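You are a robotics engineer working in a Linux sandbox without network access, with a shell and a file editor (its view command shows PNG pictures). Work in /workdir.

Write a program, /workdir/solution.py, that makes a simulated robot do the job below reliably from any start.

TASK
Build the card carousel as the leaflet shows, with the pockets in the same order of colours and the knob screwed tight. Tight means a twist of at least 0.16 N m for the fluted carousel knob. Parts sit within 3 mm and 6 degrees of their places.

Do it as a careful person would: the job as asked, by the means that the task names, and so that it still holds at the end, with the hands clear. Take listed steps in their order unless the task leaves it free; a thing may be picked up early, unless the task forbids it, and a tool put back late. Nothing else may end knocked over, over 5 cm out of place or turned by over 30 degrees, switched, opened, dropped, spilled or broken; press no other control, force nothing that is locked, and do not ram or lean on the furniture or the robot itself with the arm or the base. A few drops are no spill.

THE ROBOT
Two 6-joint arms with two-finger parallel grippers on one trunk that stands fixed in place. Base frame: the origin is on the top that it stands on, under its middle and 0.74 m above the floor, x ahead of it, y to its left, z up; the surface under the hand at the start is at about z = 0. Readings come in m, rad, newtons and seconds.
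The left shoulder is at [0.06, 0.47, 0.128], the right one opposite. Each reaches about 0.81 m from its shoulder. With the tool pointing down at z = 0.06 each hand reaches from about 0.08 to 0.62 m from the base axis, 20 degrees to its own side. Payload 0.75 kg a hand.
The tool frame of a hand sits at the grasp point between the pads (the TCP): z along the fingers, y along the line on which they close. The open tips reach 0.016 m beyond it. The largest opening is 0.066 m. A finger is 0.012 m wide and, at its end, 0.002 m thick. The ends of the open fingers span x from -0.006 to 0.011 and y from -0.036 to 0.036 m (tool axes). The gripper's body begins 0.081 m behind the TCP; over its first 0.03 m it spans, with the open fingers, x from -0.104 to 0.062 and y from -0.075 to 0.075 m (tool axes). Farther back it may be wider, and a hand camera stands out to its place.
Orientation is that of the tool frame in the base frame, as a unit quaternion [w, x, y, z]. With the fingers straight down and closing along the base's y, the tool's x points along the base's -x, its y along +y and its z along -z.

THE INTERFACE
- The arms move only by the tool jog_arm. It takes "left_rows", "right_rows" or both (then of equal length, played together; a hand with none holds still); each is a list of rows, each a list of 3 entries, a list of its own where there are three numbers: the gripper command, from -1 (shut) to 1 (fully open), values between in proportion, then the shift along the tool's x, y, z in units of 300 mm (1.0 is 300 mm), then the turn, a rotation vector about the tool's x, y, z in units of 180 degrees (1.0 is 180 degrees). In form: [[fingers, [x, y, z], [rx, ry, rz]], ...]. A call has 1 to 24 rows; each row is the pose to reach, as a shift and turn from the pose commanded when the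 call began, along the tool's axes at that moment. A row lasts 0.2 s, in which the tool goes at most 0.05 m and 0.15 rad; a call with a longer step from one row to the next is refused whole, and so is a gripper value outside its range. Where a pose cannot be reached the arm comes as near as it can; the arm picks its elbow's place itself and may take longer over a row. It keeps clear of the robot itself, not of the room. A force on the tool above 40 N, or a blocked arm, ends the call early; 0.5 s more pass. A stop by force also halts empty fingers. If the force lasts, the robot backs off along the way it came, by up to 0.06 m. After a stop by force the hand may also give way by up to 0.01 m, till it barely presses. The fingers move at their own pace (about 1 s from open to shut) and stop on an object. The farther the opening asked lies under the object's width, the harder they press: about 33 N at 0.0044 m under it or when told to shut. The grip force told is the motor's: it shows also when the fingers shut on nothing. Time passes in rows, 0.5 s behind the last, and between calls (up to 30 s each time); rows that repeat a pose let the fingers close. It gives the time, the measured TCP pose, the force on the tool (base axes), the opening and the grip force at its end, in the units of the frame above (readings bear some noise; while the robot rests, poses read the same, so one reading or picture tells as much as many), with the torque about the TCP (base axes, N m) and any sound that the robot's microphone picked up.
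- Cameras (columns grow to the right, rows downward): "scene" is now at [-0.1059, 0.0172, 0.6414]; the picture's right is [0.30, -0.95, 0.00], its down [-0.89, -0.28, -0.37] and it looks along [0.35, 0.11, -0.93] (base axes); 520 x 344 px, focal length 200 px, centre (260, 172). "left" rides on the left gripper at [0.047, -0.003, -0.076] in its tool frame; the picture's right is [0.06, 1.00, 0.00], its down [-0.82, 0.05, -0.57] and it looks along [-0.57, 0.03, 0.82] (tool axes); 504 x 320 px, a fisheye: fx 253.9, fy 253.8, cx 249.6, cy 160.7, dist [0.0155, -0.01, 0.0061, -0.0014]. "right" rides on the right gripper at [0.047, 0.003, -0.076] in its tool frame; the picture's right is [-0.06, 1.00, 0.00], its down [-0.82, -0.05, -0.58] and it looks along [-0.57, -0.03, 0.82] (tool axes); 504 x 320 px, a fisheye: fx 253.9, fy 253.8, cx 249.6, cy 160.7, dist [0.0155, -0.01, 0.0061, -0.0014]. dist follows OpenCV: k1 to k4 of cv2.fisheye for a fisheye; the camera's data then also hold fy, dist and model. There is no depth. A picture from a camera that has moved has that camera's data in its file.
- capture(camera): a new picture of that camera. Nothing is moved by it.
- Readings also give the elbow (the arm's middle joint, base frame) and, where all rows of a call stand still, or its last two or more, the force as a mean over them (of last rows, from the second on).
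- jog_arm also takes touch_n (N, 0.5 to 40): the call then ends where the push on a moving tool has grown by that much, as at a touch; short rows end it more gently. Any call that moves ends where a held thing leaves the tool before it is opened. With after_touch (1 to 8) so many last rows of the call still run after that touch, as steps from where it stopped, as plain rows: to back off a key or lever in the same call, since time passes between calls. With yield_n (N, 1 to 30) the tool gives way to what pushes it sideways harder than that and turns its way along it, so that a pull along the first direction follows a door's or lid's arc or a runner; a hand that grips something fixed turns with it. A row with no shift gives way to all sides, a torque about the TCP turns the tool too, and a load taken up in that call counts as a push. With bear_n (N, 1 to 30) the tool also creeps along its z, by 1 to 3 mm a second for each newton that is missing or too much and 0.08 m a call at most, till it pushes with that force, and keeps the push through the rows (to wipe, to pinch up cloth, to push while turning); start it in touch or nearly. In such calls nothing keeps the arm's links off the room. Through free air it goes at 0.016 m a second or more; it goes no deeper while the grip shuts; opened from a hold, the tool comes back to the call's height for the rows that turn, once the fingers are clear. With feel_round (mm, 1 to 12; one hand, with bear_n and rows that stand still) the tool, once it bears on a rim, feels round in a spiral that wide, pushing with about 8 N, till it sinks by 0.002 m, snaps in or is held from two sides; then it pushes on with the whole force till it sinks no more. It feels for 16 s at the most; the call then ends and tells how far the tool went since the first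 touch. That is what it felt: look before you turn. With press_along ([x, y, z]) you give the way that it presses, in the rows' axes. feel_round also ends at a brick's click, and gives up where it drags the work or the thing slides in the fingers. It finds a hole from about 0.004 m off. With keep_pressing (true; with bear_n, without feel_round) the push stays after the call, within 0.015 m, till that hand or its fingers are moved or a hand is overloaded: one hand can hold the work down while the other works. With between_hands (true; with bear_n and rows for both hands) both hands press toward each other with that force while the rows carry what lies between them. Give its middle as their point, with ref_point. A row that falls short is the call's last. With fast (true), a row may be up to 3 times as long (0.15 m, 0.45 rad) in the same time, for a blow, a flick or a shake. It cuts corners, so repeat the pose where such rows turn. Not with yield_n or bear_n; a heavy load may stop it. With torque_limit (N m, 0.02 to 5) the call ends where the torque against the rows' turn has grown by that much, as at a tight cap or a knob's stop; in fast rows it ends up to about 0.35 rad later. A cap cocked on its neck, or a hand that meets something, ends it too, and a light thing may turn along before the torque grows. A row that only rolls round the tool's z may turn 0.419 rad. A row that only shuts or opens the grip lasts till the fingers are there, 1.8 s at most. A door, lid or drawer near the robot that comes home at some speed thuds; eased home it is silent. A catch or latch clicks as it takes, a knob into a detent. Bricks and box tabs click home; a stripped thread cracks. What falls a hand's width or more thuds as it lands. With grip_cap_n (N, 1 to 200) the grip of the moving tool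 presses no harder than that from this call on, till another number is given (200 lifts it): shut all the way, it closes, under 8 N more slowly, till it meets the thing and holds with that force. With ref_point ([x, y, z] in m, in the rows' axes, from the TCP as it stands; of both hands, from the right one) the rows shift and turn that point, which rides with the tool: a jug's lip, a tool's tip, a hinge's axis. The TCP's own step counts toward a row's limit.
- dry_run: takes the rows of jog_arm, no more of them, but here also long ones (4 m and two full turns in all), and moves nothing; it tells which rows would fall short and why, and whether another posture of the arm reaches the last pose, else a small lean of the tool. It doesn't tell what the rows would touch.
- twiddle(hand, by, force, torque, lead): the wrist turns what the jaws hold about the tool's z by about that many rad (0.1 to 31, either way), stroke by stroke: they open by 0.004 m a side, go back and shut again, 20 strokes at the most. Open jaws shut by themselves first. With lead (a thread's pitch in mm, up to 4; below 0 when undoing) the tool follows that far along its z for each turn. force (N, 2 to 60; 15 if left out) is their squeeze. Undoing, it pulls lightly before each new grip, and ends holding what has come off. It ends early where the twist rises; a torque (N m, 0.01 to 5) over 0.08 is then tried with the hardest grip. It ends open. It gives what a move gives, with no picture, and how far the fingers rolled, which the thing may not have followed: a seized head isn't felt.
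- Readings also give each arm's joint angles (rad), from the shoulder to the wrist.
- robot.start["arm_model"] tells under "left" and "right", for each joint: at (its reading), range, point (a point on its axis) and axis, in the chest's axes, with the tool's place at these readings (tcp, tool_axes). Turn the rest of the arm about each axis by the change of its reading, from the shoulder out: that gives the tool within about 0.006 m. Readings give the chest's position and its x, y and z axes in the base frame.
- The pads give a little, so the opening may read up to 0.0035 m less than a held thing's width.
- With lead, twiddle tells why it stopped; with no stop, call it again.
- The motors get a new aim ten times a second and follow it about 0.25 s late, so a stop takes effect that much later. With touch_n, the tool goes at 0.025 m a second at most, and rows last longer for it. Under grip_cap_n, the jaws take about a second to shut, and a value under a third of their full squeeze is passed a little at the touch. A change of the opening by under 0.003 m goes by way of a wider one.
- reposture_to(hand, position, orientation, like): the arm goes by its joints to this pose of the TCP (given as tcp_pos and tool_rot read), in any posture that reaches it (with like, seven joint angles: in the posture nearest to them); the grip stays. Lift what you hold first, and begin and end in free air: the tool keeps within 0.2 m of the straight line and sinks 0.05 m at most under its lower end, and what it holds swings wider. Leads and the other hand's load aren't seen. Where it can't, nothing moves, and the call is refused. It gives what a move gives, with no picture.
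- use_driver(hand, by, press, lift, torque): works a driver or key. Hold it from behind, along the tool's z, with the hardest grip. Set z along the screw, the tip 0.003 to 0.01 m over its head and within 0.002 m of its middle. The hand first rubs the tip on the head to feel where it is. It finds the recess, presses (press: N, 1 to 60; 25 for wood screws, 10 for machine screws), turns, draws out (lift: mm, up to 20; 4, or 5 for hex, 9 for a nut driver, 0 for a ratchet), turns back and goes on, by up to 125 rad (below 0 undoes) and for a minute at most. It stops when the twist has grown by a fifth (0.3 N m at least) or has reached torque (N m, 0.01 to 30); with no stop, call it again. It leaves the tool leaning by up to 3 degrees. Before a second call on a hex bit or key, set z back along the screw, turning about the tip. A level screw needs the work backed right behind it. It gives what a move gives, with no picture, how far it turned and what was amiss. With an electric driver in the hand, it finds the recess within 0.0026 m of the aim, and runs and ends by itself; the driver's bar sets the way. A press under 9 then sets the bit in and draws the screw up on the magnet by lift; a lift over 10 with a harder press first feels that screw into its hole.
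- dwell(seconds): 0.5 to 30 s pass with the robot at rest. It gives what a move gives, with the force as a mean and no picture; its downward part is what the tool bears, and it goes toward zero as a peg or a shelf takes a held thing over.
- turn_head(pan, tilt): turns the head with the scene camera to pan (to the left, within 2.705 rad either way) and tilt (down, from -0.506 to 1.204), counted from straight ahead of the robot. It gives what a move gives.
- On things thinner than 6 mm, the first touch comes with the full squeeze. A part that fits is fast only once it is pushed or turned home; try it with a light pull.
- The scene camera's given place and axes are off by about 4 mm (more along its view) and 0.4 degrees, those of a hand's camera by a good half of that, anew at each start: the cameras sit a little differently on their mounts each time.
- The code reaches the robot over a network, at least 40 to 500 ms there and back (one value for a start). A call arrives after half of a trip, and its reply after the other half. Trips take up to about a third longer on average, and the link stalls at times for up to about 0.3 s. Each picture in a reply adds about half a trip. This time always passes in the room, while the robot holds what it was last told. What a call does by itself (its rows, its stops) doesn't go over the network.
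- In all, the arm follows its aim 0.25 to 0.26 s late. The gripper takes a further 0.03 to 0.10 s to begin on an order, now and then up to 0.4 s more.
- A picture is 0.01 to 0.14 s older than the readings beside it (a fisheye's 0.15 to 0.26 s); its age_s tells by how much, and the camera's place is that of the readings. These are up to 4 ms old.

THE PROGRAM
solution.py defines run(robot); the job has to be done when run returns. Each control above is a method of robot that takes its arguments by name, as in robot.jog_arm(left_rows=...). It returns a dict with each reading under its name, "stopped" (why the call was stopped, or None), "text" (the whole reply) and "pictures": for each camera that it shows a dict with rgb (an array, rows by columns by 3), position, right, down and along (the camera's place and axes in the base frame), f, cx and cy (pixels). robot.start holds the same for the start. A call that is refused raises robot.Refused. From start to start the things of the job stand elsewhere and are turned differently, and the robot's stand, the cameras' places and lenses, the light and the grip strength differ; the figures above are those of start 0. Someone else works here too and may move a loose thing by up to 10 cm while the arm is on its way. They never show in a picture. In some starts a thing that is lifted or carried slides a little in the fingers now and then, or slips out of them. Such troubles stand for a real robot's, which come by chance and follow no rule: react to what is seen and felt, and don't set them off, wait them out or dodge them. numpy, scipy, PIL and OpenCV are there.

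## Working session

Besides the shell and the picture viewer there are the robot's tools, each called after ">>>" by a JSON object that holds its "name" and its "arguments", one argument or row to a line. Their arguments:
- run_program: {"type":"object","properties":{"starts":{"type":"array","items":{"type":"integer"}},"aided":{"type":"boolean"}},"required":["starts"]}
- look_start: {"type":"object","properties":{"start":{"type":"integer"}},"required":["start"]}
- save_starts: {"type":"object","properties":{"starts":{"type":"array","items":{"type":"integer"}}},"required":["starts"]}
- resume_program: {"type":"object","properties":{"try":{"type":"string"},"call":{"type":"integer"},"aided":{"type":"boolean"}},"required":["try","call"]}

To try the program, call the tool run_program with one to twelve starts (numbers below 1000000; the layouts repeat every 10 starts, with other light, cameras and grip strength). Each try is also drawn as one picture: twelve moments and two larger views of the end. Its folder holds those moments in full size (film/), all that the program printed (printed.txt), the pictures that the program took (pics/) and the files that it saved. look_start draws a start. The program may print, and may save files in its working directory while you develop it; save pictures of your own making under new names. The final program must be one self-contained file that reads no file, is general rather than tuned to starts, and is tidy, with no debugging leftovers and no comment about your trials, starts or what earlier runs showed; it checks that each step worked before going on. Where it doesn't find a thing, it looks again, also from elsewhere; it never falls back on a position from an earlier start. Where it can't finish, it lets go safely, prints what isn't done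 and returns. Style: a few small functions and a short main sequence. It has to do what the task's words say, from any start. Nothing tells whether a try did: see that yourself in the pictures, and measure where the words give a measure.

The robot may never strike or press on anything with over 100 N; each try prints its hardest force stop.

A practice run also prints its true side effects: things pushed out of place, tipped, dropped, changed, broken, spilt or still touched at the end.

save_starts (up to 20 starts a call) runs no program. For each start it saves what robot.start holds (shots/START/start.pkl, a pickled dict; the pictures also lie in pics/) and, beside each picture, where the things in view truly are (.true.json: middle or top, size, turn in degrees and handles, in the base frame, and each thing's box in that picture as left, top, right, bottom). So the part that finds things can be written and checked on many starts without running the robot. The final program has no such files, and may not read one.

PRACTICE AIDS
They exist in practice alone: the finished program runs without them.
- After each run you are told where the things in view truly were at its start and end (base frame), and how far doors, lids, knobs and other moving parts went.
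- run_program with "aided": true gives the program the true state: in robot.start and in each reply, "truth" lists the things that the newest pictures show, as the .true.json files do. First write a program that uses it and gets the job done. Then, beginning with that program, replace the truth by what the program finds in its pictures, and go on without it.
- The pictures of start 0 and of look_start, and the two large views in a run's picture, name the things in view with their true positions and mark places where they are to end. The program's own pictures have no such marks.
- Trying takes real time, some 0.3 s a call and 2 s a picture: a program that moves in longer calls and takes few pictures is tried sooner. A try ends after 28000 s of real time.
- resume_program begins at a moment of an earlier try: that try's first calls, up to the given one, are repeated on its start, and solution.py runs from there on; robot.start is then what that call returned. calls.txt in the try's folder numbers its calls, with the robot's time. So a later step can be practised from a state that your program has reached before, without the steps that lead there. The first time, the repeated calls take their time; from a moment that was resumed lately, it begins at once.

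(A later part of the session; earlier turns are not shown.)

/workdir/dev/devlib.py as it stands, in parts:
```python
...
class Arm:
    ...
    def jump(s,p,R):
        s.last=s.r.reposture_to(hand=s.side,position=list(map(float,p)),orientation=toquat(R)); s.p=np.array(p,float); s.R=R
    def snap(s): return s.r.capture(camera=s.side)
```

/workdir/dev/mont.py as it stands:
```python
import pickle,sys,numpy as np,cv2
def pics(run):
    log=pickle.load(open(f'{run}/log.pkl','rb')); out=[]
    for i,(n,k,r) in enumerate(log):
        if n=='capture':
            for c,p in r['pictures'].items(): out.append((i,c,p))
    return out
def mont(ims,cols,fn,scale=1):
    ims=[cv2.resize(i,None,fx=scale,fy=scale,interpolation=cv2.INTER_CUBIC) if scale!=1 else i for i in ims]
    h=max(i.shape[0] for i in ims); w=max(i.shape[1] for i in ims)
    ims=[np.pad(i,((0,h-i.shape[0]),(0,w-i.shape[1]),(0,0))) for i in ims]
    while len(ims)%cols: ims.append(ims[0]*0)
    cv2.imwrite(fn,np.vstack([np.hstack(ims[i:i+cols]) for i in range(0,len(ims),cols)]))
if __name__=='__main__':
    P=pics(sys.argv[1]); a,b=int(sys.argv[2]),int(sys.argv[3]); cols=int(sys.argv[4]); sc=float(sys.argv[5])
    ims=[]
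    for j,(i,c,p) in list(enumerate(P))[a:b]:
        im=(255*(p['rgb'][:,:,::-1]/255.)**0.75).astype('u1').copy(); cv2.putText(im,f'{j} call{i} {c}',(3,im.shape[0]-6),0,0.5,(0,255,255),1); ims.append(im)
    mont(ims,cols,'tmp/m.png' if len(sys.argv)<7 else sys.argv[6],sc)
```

View /workdir/tmp/m1.png

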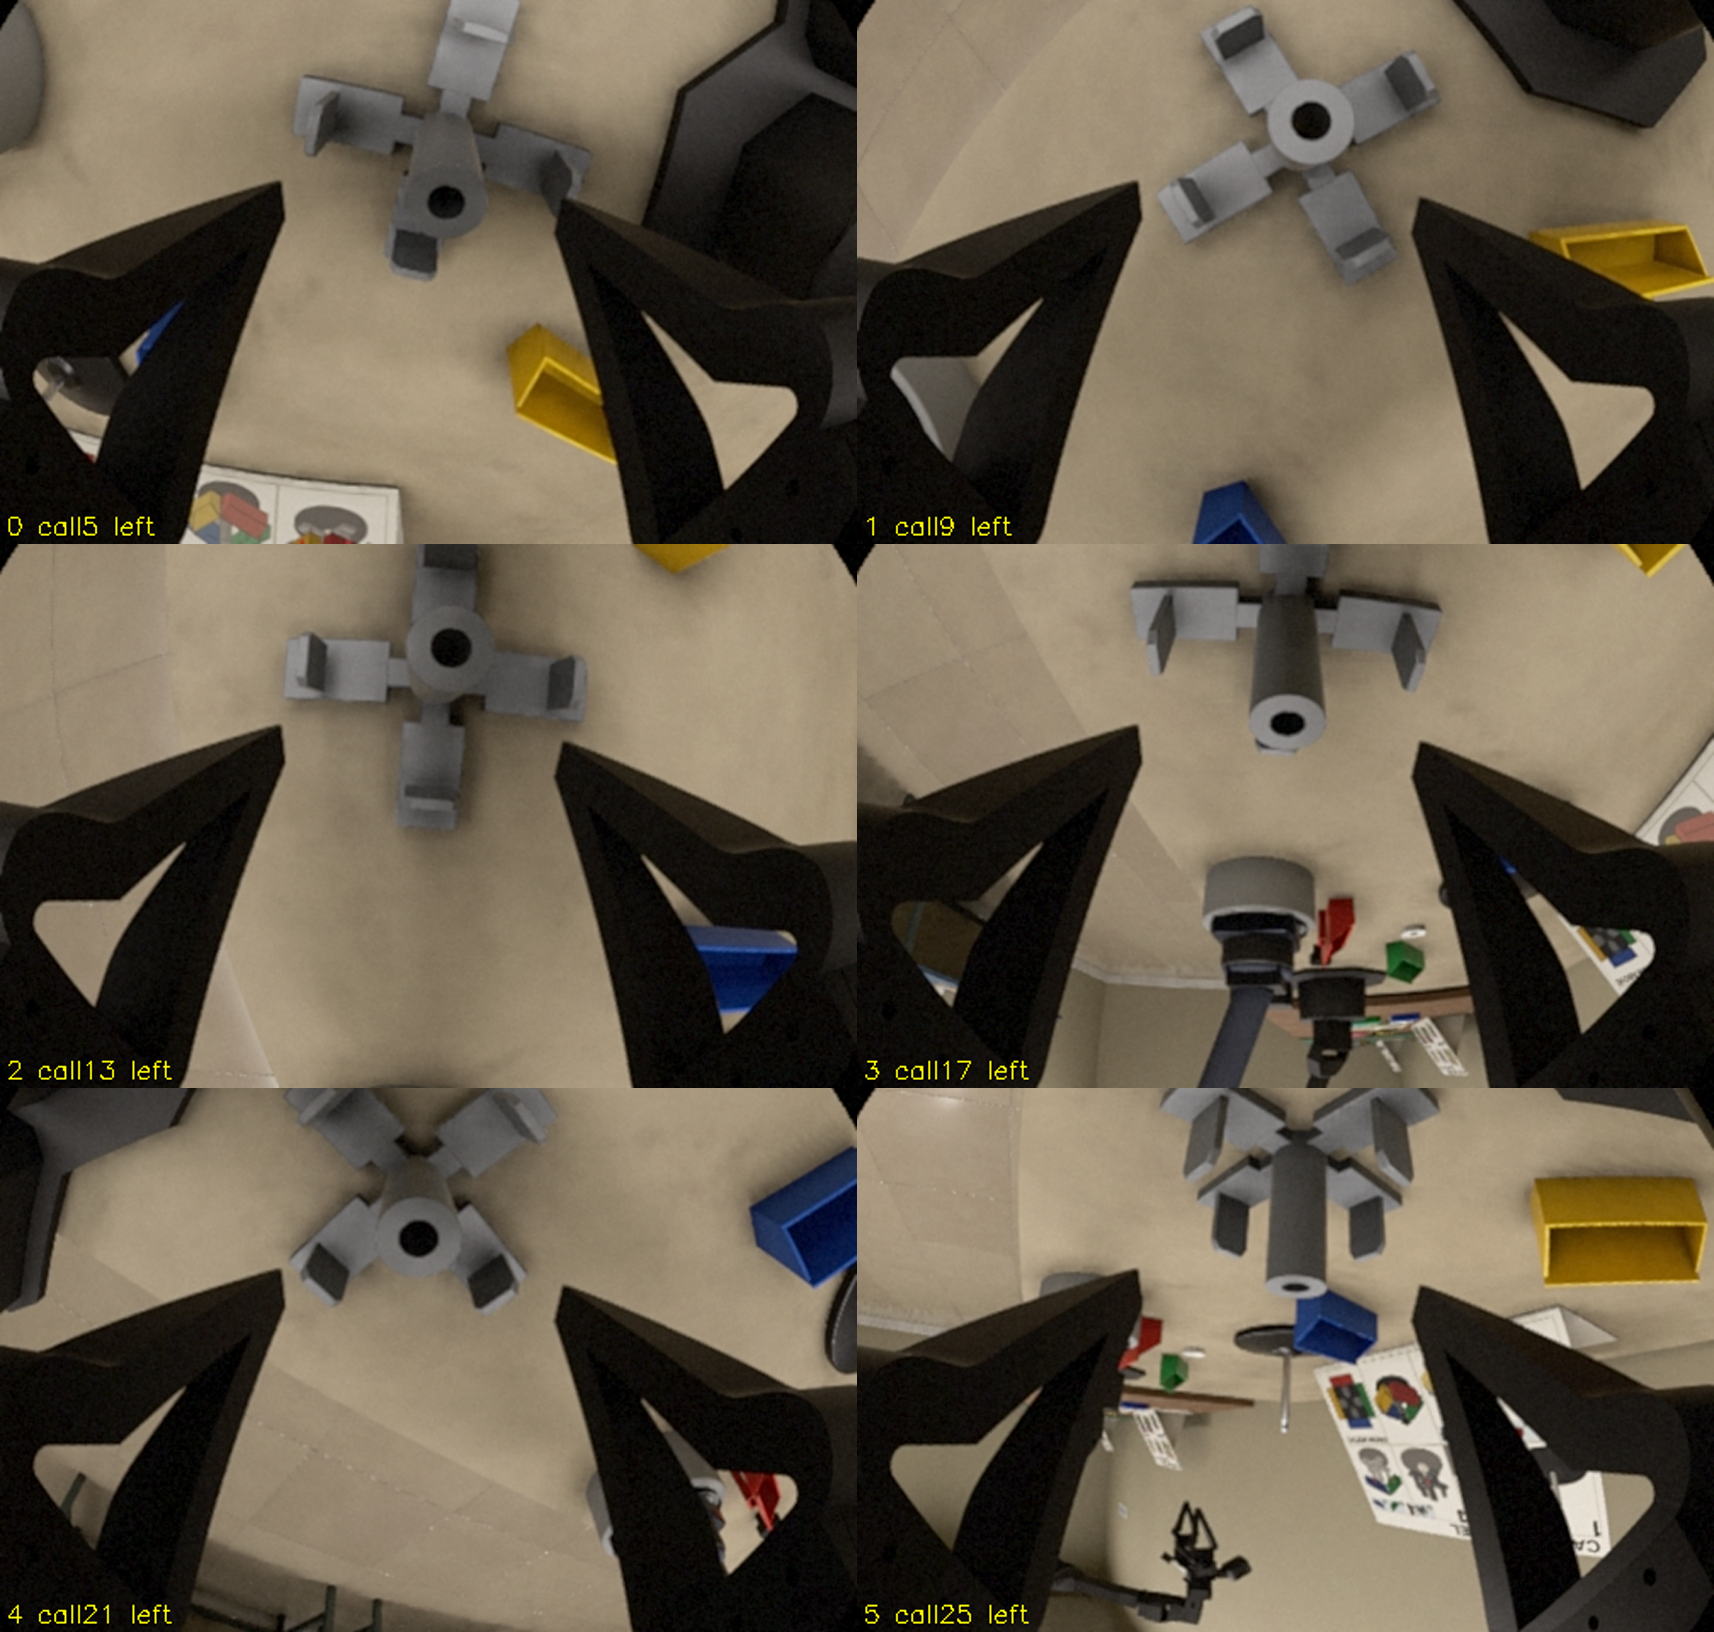

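View /workdir/tmp/m3.png

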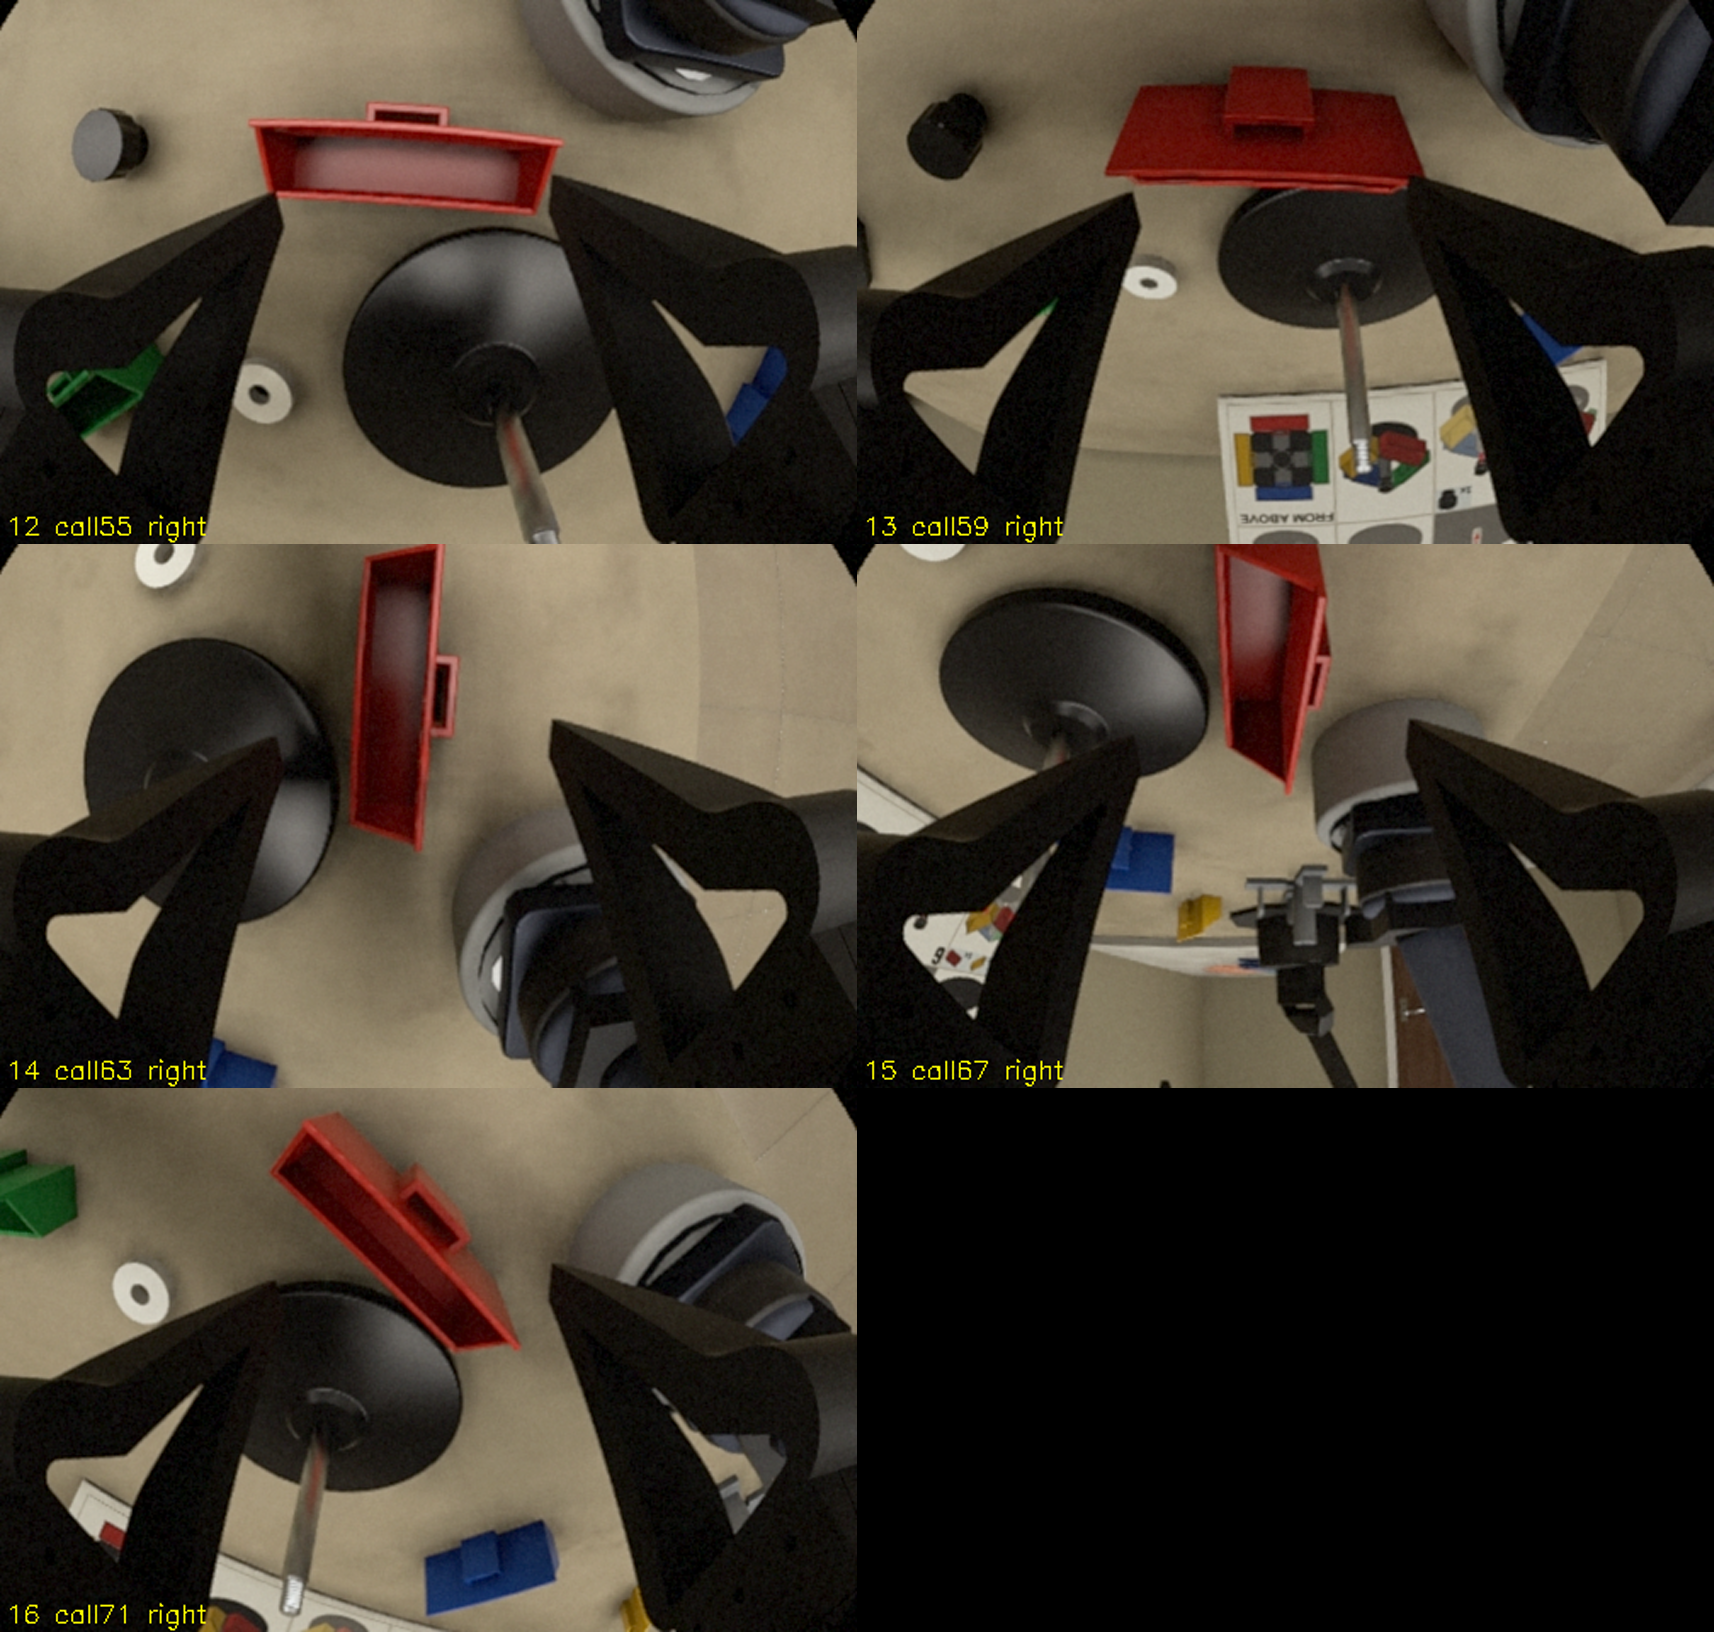

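View /workdir/tmp/m4.png

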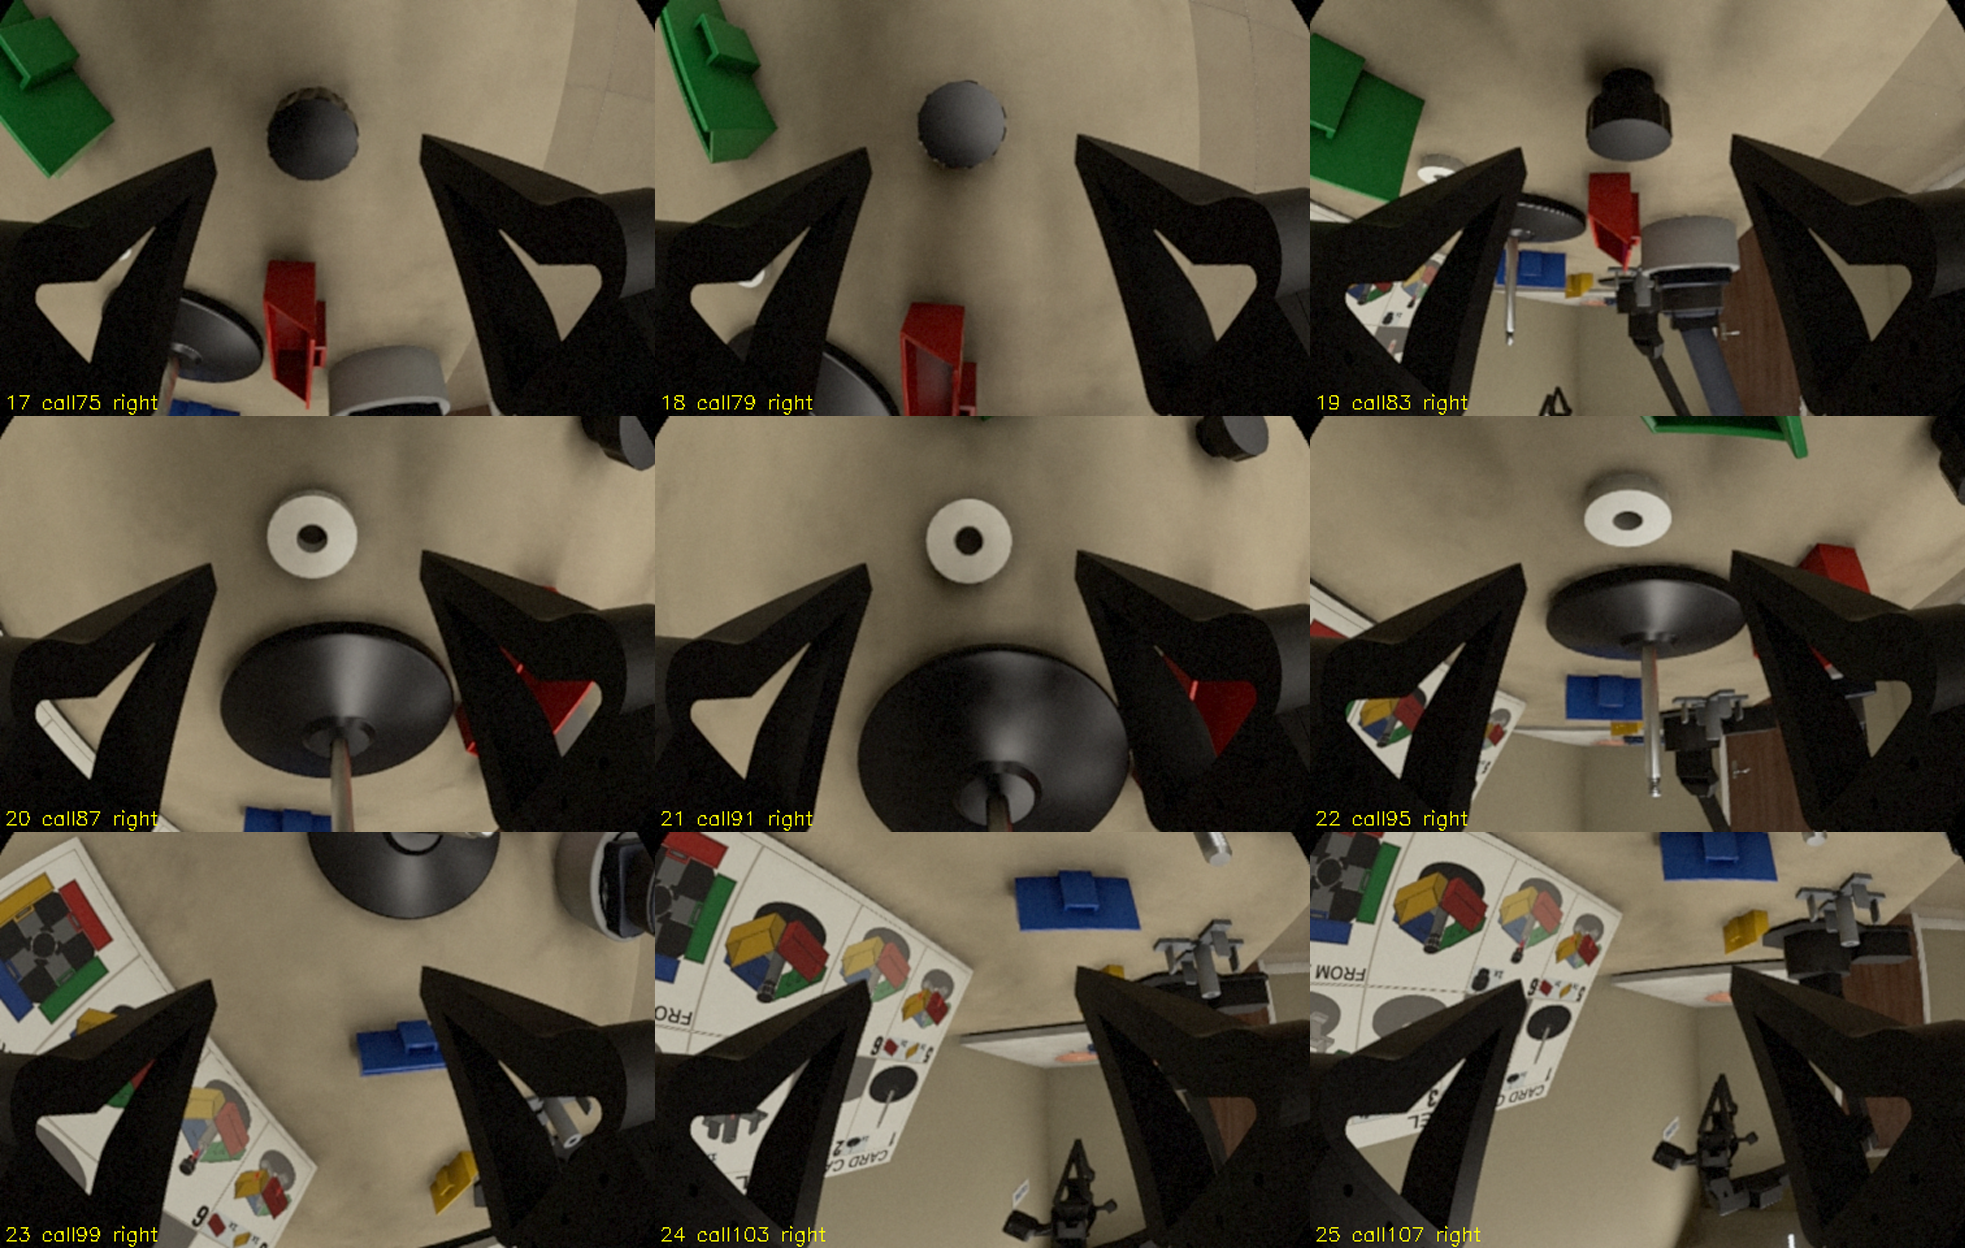

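```bash
cd /workdir; cat > dev/crop.py <<'E'
import sys; sys.path.insert(0,'dev')
from mont import *
def crop(p,x,y,w,h,s,g=0.7):
    im=(255*(p['rgb'][:,:,::-1]/255.)**g).astype('u1')
    M=np.array([[s,0,(-x+w/2)*s],[0,s,(-y+h/2)*s]],float)
    return cv2.warpAffine(im,M,(int(w*s),int(h*s)),flags=cv2.INTER_CUBIC)
if __name__=='__main__':
    P=pics(sys.argv[1]); w,h,s,cols=map(float,sys.argv[2].split(','))
    mont([crop(P[int(a.split(',')[0])][2],*map(float,a.split(',')[1:]),w,h,s) for a in sys.argv[3:]],int(cols),'tmp/c.png')
E
python3 dev/crop.py runs/004_start0 200,140,4.5,2 3,252,65 5,260,65 2,255,90 22,300,220; cp tmp/c.png tmp/c1.png; python3 dev/mont.py runs/004_start0 6 12 3 1.2 tmp/m2.png
```

```text
(no output)
```

View /workdir/tmp/c1.png

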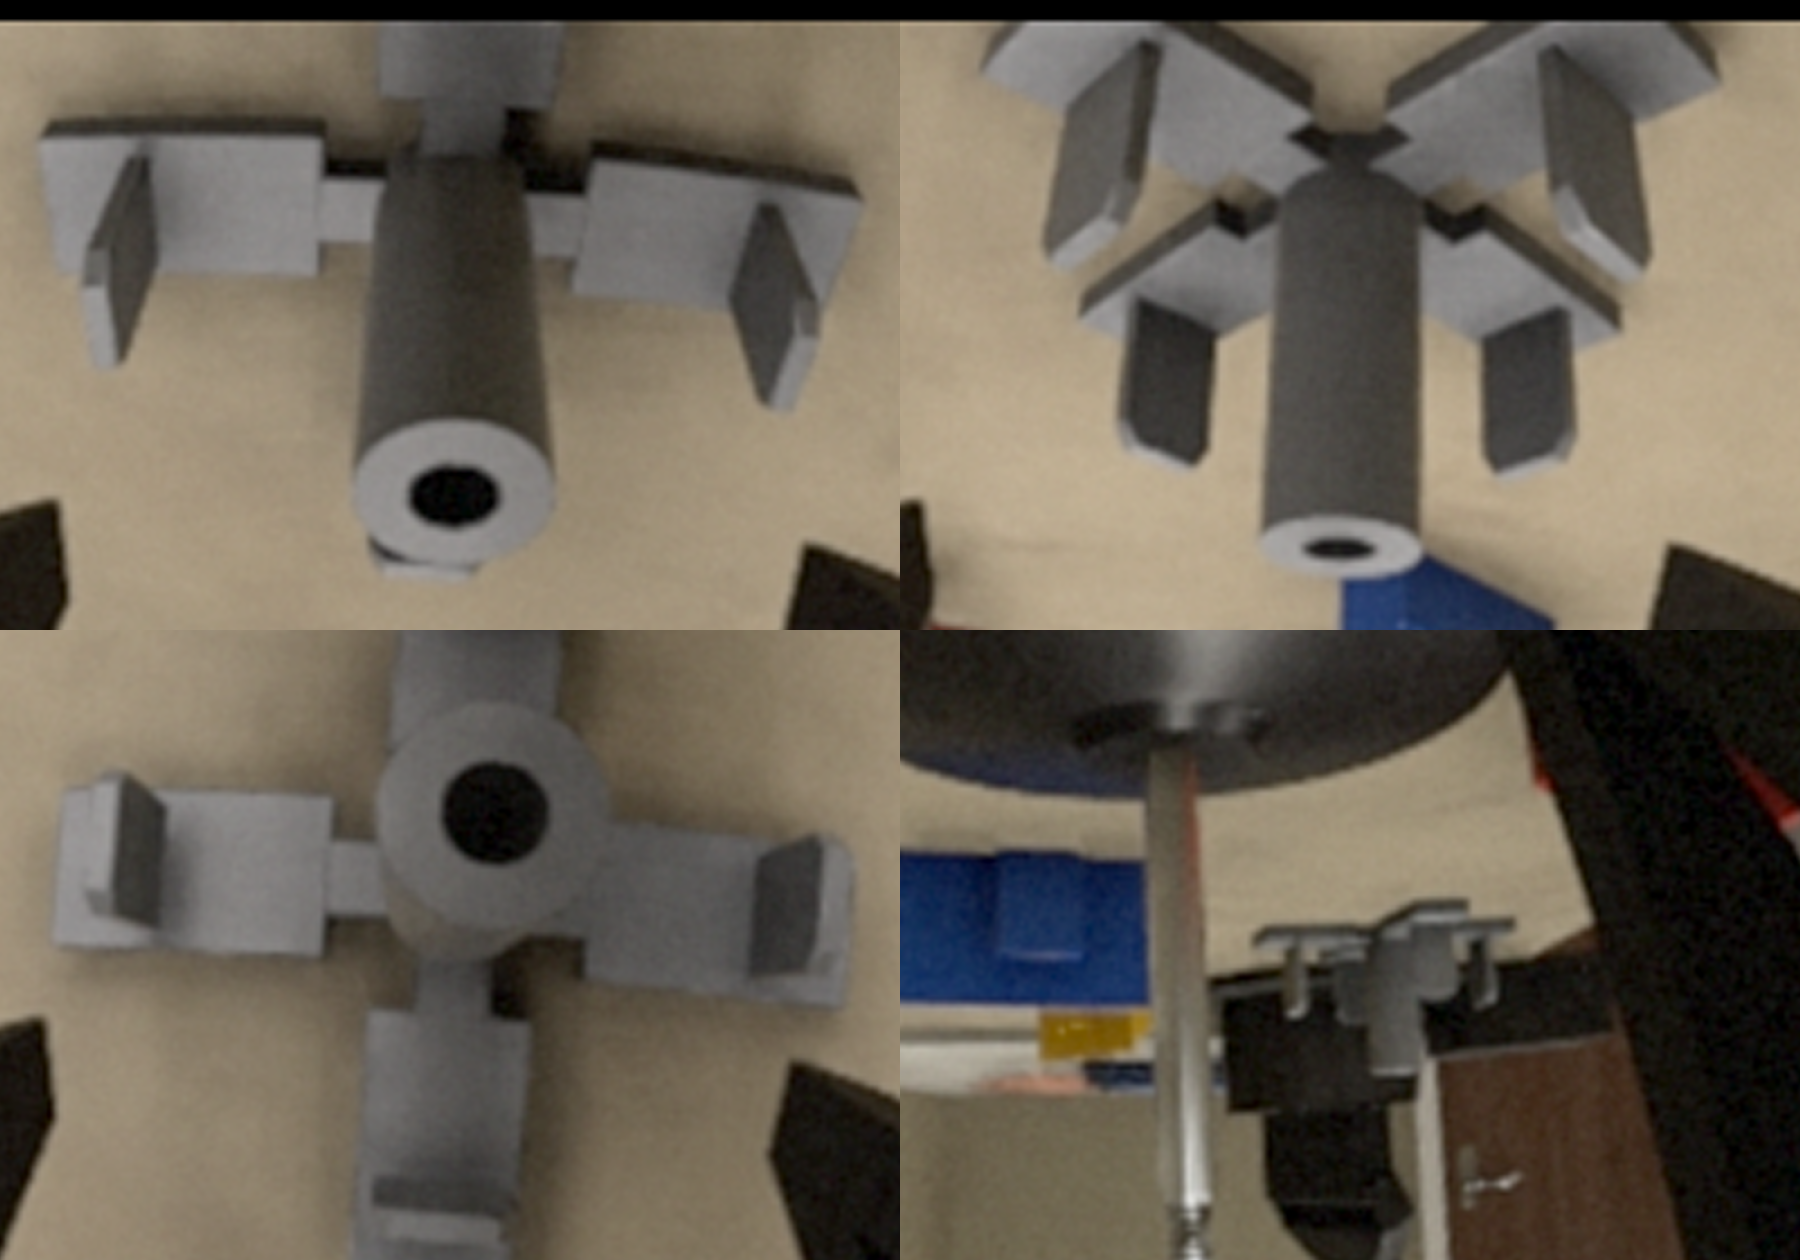

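View /workdir/tmp/m2.png

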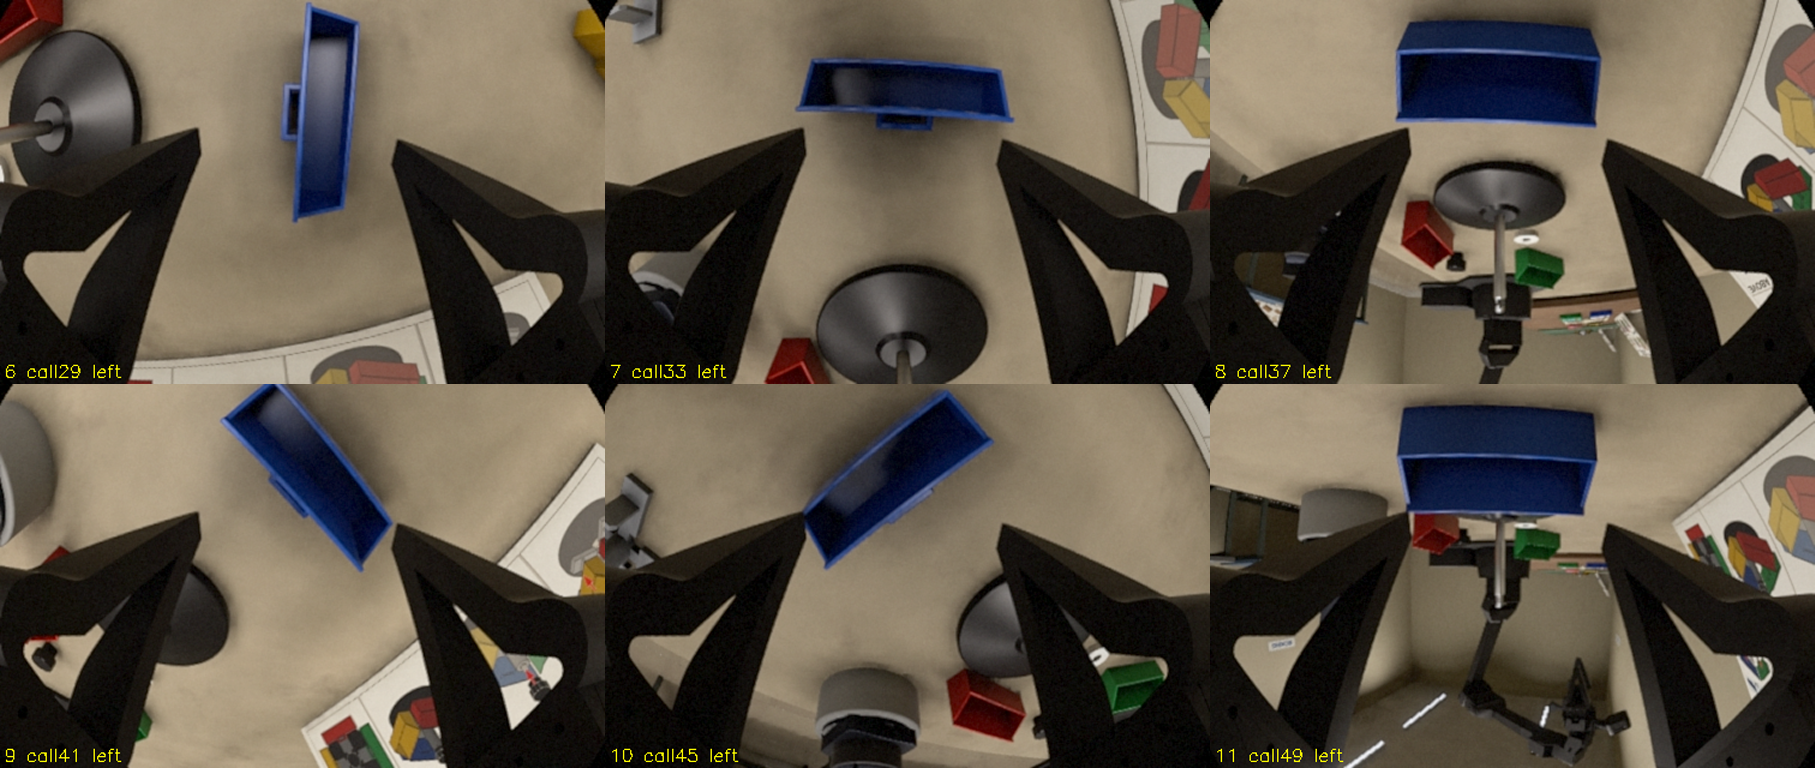

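```bash
cd /workdir; cat > dev/geo.py <<'E'
import numpy as np, cv2
from scipy.spatial.transform import Rotation as Rot
def rv(v): return Rot.from_rotvec(v).as_matrix()
def pose(R=np.eye(3),p=(0,0,0)):
    T=np.eye(4); T[:3,:3]=R; T[:3,3]=p; return T
def app(T,X): return X@T[:3,:3].T+T[:3,3]
inv=np.linalg.inv
def unit(v): return v/np.linalg.norm(v,axis=-1,keepdims=True)
def campose(p): 
    R=np.c_[p['right'],p['down'],p['along']]; u,_,v=np.linalg.svd(R); return pose(u@v,p['position'])
def project(p,X):
    r=np.hypot(X[...,0],X[...,1])+1e-12
    if 'dist' in p:
        t=np.arctan2(r,X[...,2]); k=p['dist']; s=t*(1+k[0]*t**2+k[1]*t**4+k[2]*t**6+k[3]*t**8)/r
    else: s=1/X[...,2]
    return np.stack([p['cx']+p['f']*s*X[...,0],p['cy']+p.get('fy',p['f'])*s*X[...,1]],-1)
def ray(p,uv):
    uv=np.asarray(uv,float); x=(uv[...,0]-p['cx'])/p['f']; y=(uv[...,1]-p['cy'])/p.get('fy',p['f'])
    if 'dist' not in p: return unit(np.stack([x,y,np.ones_like(x)],-1))
    td=np.hypot(x,y)+1e-12; t=td.copy(); k=p['dist']
    for _ in range(5): t=td/(1+k[0]*t**2+k[1]*t**4+k[2]*t**6+k[3]*t**8)
    return np.stack([x/td*np.sin(t),y/td*np.sin(t),np.cos(t)],-1)
def box(x0,x1,y0,y1,z0,z1):
    o=np.array([[x0,y0],[x1,y0],[x1,y1],[x0,y1]],float); return np.array([np.c_[o,[z0]*4],np.c_[o,[z1]*4]])
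def cone(r0,z0,r1,z1,n=40):
    a=np.arange(n)*2*np.pi/n; c=np.c_[np.cos(a),np.sin(a)]*(1+(np.pi/n)**2/3)
    return np.array([np.c_[r0*c,[z0]*n],np.c_[r1*c,[z1]*n]])
def slab(x0,x1,yz):
    yz=np.array(yz,float); return np.array([np.c_[[x0]*len(yz),yz],np.c_[[x1]*len(yz),yz]])
class Model:
    def __init__(s,solids,marks=(),step=2.0):
        s.build(solids,marks)
        L=np.linalg.norm(s.B-s.A,axis=1); n=np.maximum(1,np.round(L/(step/1000))).astype(int)
        s.e=np.repeat(np.arange(len(n)),n); s.f=np.concatenate([(np.arange(k)+.5)/k for k in n])
        s.place()
        a=(np.arange(16)+.5)*np.pi/8; n1=s.N1[s.e]; b=np.cross(s.t,n1)
        Q=s.X[:,None]+3e-4*(np.cos(a)[:,None]*n1[:,None]+np.sin(a)[:,None]*b[:,None])
        ins=np.zeros(Q.shape[:2],bool)
        for N,d in s.planes: ins|=((Q@N.T-d)<1e-7).all(-1)
        cnt=ins.sum(1); sharp=(s.N1*s.N2).sum(1)[s.e]<0.9
        keep=np.where(s.mark[s.e],True,np.where(sharp,(cnt!=8)&(cnt<15),cnt<=8))
        _,first=np.unique(np.round(s.X*2000),axis=0,return_index=True); u=np.zeros(len(keep),bool); u[first]=True
        keep&=u|~sharp
        s.e,s.f,s.sharp=s.e[keep],s.f[keep],(sharp|s.mark[s.e])[keep]; s.place()
    def build(s,solids,marks):
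        A,B,N1,N2,M,S=[],[],[],[],[],[]; s.planes=[]
        for k,P in enumerate(solids):
            a,b=P/1000; c=(a.mean(0)+b.mean(0))/2; a2,b2=np.roll(a,-1,0),np.roll(b,-1,0); n=len(a)
            N=unit(np.vstack([np.cross(a2-a,b-a),np.cross(a[1]-a[0],a[2]-a[0]),np.cross(b[1]-b[0],b[2]-b[0])])); O=np.vstack([a,a[0],b[0]])
            N*=np.sign(((O-c)*N).sum(1))[:,None]; s.planes.append((N,(N*O).sum(1)))
            A+=[a,b,a];B+=[a2,b2,b];N1+=[N[:n]]*3;N2+=[np.tile(N[n],(n,1)),np.tile(N[n+1],(n,1)),np.roll(N[:n],1,0)];M+=[False]*3*n;S+=[k]*3*n
        for P in marks:
            a=P/1000; z=np.tile([0,0,1.],(len(a),1)); A+=[a];B+=[np.roll(a,-1,0)];N1+=[z];N2+=[z];M+=[True]*len(a);S+=[-1]*len(a)
        s.A,s.B,s.N1,s.N2=map(np.vstack,(A,B,N1,N2)); s.mark=np.array(M); s.solid=np.array(S)
    def place(s):
        d=(s.B-s.A)[s.e]; s.X=s.A[s.e]+d*s.f[:,None]; s.t=unit(d)
    def blocked(s,eye,X):
        out=np.zeros(len(X),bool); D=X-eye; L=np.linalg.norm(D,axis=1)
        for N,d in s.planes:
            num=d-1e-4-N@eye; den=D@N.T
            with np.errstate(all='ignore'): t=num/den
            lo=np.where(den<0,t,0).max(1); hi=np.where(den>0,t,1).min(1)
            out|=(np.maximum(lo,0)<np.minimum(hi,1-2e-4/L))
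        return out
    def visible(s,eye):
        v=eye-s.X; f1=(v*s.N1[s.e]).sum(1)>0; f2=(v*s.N2[s.e]).sum(1)>0
        i=np.flatnonzero(np.where(s.sharp,f1|f2,f1!=f2)); return i[~s.blocked(eye,s.X[i])]
def rotz(P,a): return P@rv([0,0,a]).T
G0=dict(
 hub=dict(R=12,H=70,r=5.5,nw=6,nz0=4,z1=12,px0=24,px1=64,pw=14,pz0=7,t0=52,t1=56,tw=10,th=42,cw=7,ch=38),
 pocket=dict(L=48,yb=-9,w=2,H=50,hf=30,hs=48,yf=17,fl=2,lw=14,lwi=12,ly=-17,lyi=-15,lz0=0.0,lz1=30),
 ring=dict(R=16,H=9,r=5.5),
 knob=dict(R=15.5,H=27,z=12,r=10),
 foot=dict(R=66,z0=6,rb=17,zb=12,rb2=14,zt=15,rp=5,zp=102,rt=4,H=114))
def solids(kind,g):
    globals().update(g)
    if kind=='hub':
        arm=[box(R-2,px0,-nw,nw,nz0,z1),box(px0,px1,-pw,pw,pz0,z1),slab(t0,t1,[(-tw,z1),(tw,z1),(tw,ch),(cw,th),(-cw,th),(-tw,ch)])]
        return [cone(R,0,R,H)]+[rotz(P,k*np.pi/2) for k in range(4) for P in arm],[cone(r,H,r,H)[0]]
    if kind=='pocket':
        side=[(yb+w,0),(yf,0),(yf,hf),(yb+w,hs)]
        return [box(-L,L,yb,yb+w,0,H),box(-L+w,L-w,yf-w,yf,0,hf),box(-L+w,L-w,yb+w,yf-w,0,fl),slab(-L,-L+w,side),slab(L-w,L,side),
                box(-lw,lw,ly,lyi,lz0,lz1),box(-lw,-lwi,lyi,yb,lz0,lz1),box(lwi,lw,lyi,yb,lz0,lz1)],[]
    if kind=='ring': return [cone(R,0,R,H)],[cone(r,H,r,H)[0]]
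    if kind=='knob': return [cone(r,0,r,z),cone(R,z,R,H)],[]
    if kind=='foot': return [cone(R,0,R,z0,72),cone(R,z0,rb,zb,72),cone(rb,zb,rb2,zt),cone(rp,zt,rp,zp,24),cone(rt,zp,rt,H,24)],[]
def prep(p):
    if 'im' not in p: p['im']=cv2.GaussianBlur(p['rgb'].astype('f4'),(0,0),0.5)
    return p['im']
def profiles(p,uv,n,rng):
    s=np.arange(-rng-1,rng+1.01,0.5); t=n[:,::-1]*[1,-1]; im=prep(p)
    acc=0
    for o in (-1,0,1):
        Q=(uv[:,None]+s[None,:,None]*n[:,None]+o*t[:,None]).astype('f4')
        acc=acc+cv2.remap(im,Q[...,0],Q[...,1],cv2.INTER_CUBIC,borderMode=cv2.BORDER_REPLICATE)/3
    return s[1:-1],np.linalg.norm(acc[:,2:]-acc[:,:-2],axis=-1)
def peaks(s,g,sig):
    m=(g[:,1:-1]>g[:,:-2])&(g[:,1:-1]>=g[:,2:]); sc=np.where(m,np.sqrt(g[:,1:-1])*np.exp(-.5*(s[1:-1]/sig)**2),0)
    k=sc.argmax(1)+1; i=np.arange(len(k)); a,b,c=g[i,k-1],g[i,k],g[i,k+1]
    return s[k]+0.25*(a-c)/np.minimum(a-2*b+c,-1e-6),np.where(sc.max(1)>0,b,0)
def edges(p,M,T,mask=None):
    """T: model in camera"""
    i=M.visible(inv(T)[:3,3]); X=app(T,M.X[i]); uv=project(p,X); d=project(p,X+1e-4*M.t[i]@T[:3,:3].T)-uv
    h,w=p['rgb'].shape[:2]; ok=(uv>3).all(1)&(uv[:,0]<w-4)&(uv[:,1]<h-4)&(X[:,2]>0.01)
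    if mask is not None:
        q=np.clip(uv.round().astype(int),0,[w-1,h-1]); ok&=~mask[q[:,1],q[:,0]]
    return i[ok],X[ok],uv[ok],unit(d[ok])[:,::-1]*[1,-1]
def draw(p,items,s=3,roi=None,g=0.7):
    im=(255*(p['rgb'][:,:,::-1]/255.)**g).astype('u1'); h,w=im.shape[:2]
    x0,y0,x1,y1=roi or (0,0,w,h)
    M=np.array([[s,0,-x0*s],[0,s,-y0*s]],float); im=cv2.warpAffine(im,M,(int((x1-x0)*s),int((y1-y0)*s)),flags=cv2.INTER_CUBIC)
    for uv,col in items:
        for q in uv: cv2.circle(im,tuple(((q-[x0,y0])*s*16).round().astype(int).tolist()),16,col,-1,cv2.LINE_AA,4)
    return im
E
cat > tmp/ov.py <<'E'
import sys; sys.path.insert(0,'dev')
from geo import *; from mont import *
log=pickle.load(open('runs/004_start0/log.pkl','rb')); P=pics('runs/004_start0')
Ms={k:Model(*solids(k,g)) for k,g in G0.items()}
print({k:len(m.X) for k,m in Ms.items()})
def kind(n): return [k for k in Ms if k in n][0] if 'leaflet' not in n else None
ims=[]
for j in [0,2,3,6,8,12,13,14,17,20,22,24]:
    i,c,p=P[j]; it=[]
    for t in log[i][2]['truth']:
        k=kind(t['name'])
        if k: 
            T=inv(campose(p))@pose(rv([0,0,np.radians(t['yaw'])]),[*t['centre'][:2],0]); it.append((edges(p,Ms[k],T)[2],(0,255,0)))
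    ims.append(draw(p,it,1.25))
mont(ims,3,'tmp/m.png')
for i,c,p in P: print(i,[t['centre'] for t in log[i][2]['truth'] if 'foot' in t['name']],end=' ')
E
python3 tmp/ov.py
```

```text
{'hub': 2568, 'pocket': 848, 'ring': 280, 'knob': 720, 'foot': 3864}
5 [[0.239, -0.035, 0.057]] 9 [[0.239, -0.035, 0.057]] 13 [[0.239, -0.035, 0.057]] 17 [[0.239, -0.035, 0.057]] 21 [[0.239, -0.035, 0.057]] 25 [[0.239, -0.035, 0.057]] 29 [[0.161, -0.066, 0.057]] 33 [[0.161, -0.066, 0.057]] 37 [[0.161, -0.066, 0.057]] 41 [[0.161, -0.066, 0.057]] 45 [[0.161, -0.066, 0.057]] 49 [[0.161, -0.066, 0.057]] 55 [[0.161, -0.066, 0.057]] 59 [[0.161, -0.066, 0.057]] 63 [[0.161, -0.066, 0.057]] 67 [[0.161, -0.066, 0.057]] 71 [[0.161, -0.066, 0.057]] 75 [[0.161, -0.066, 0.057]] 79 [[0.161, -0.066, 0.057]] 83 [[0.161, -0.066, 0.057]] 87 [[0.161, -0.066, 0.057]] 91 [[0.161, -0.066, 0.057]] 95 [[0.161, -0.066, 0.057]] 99 [[0.161, -0.066, 0.057]] 103 [[0.161, -0.066, 0.057]] 107 [[0.161, -0.066, 0.057]] 
```

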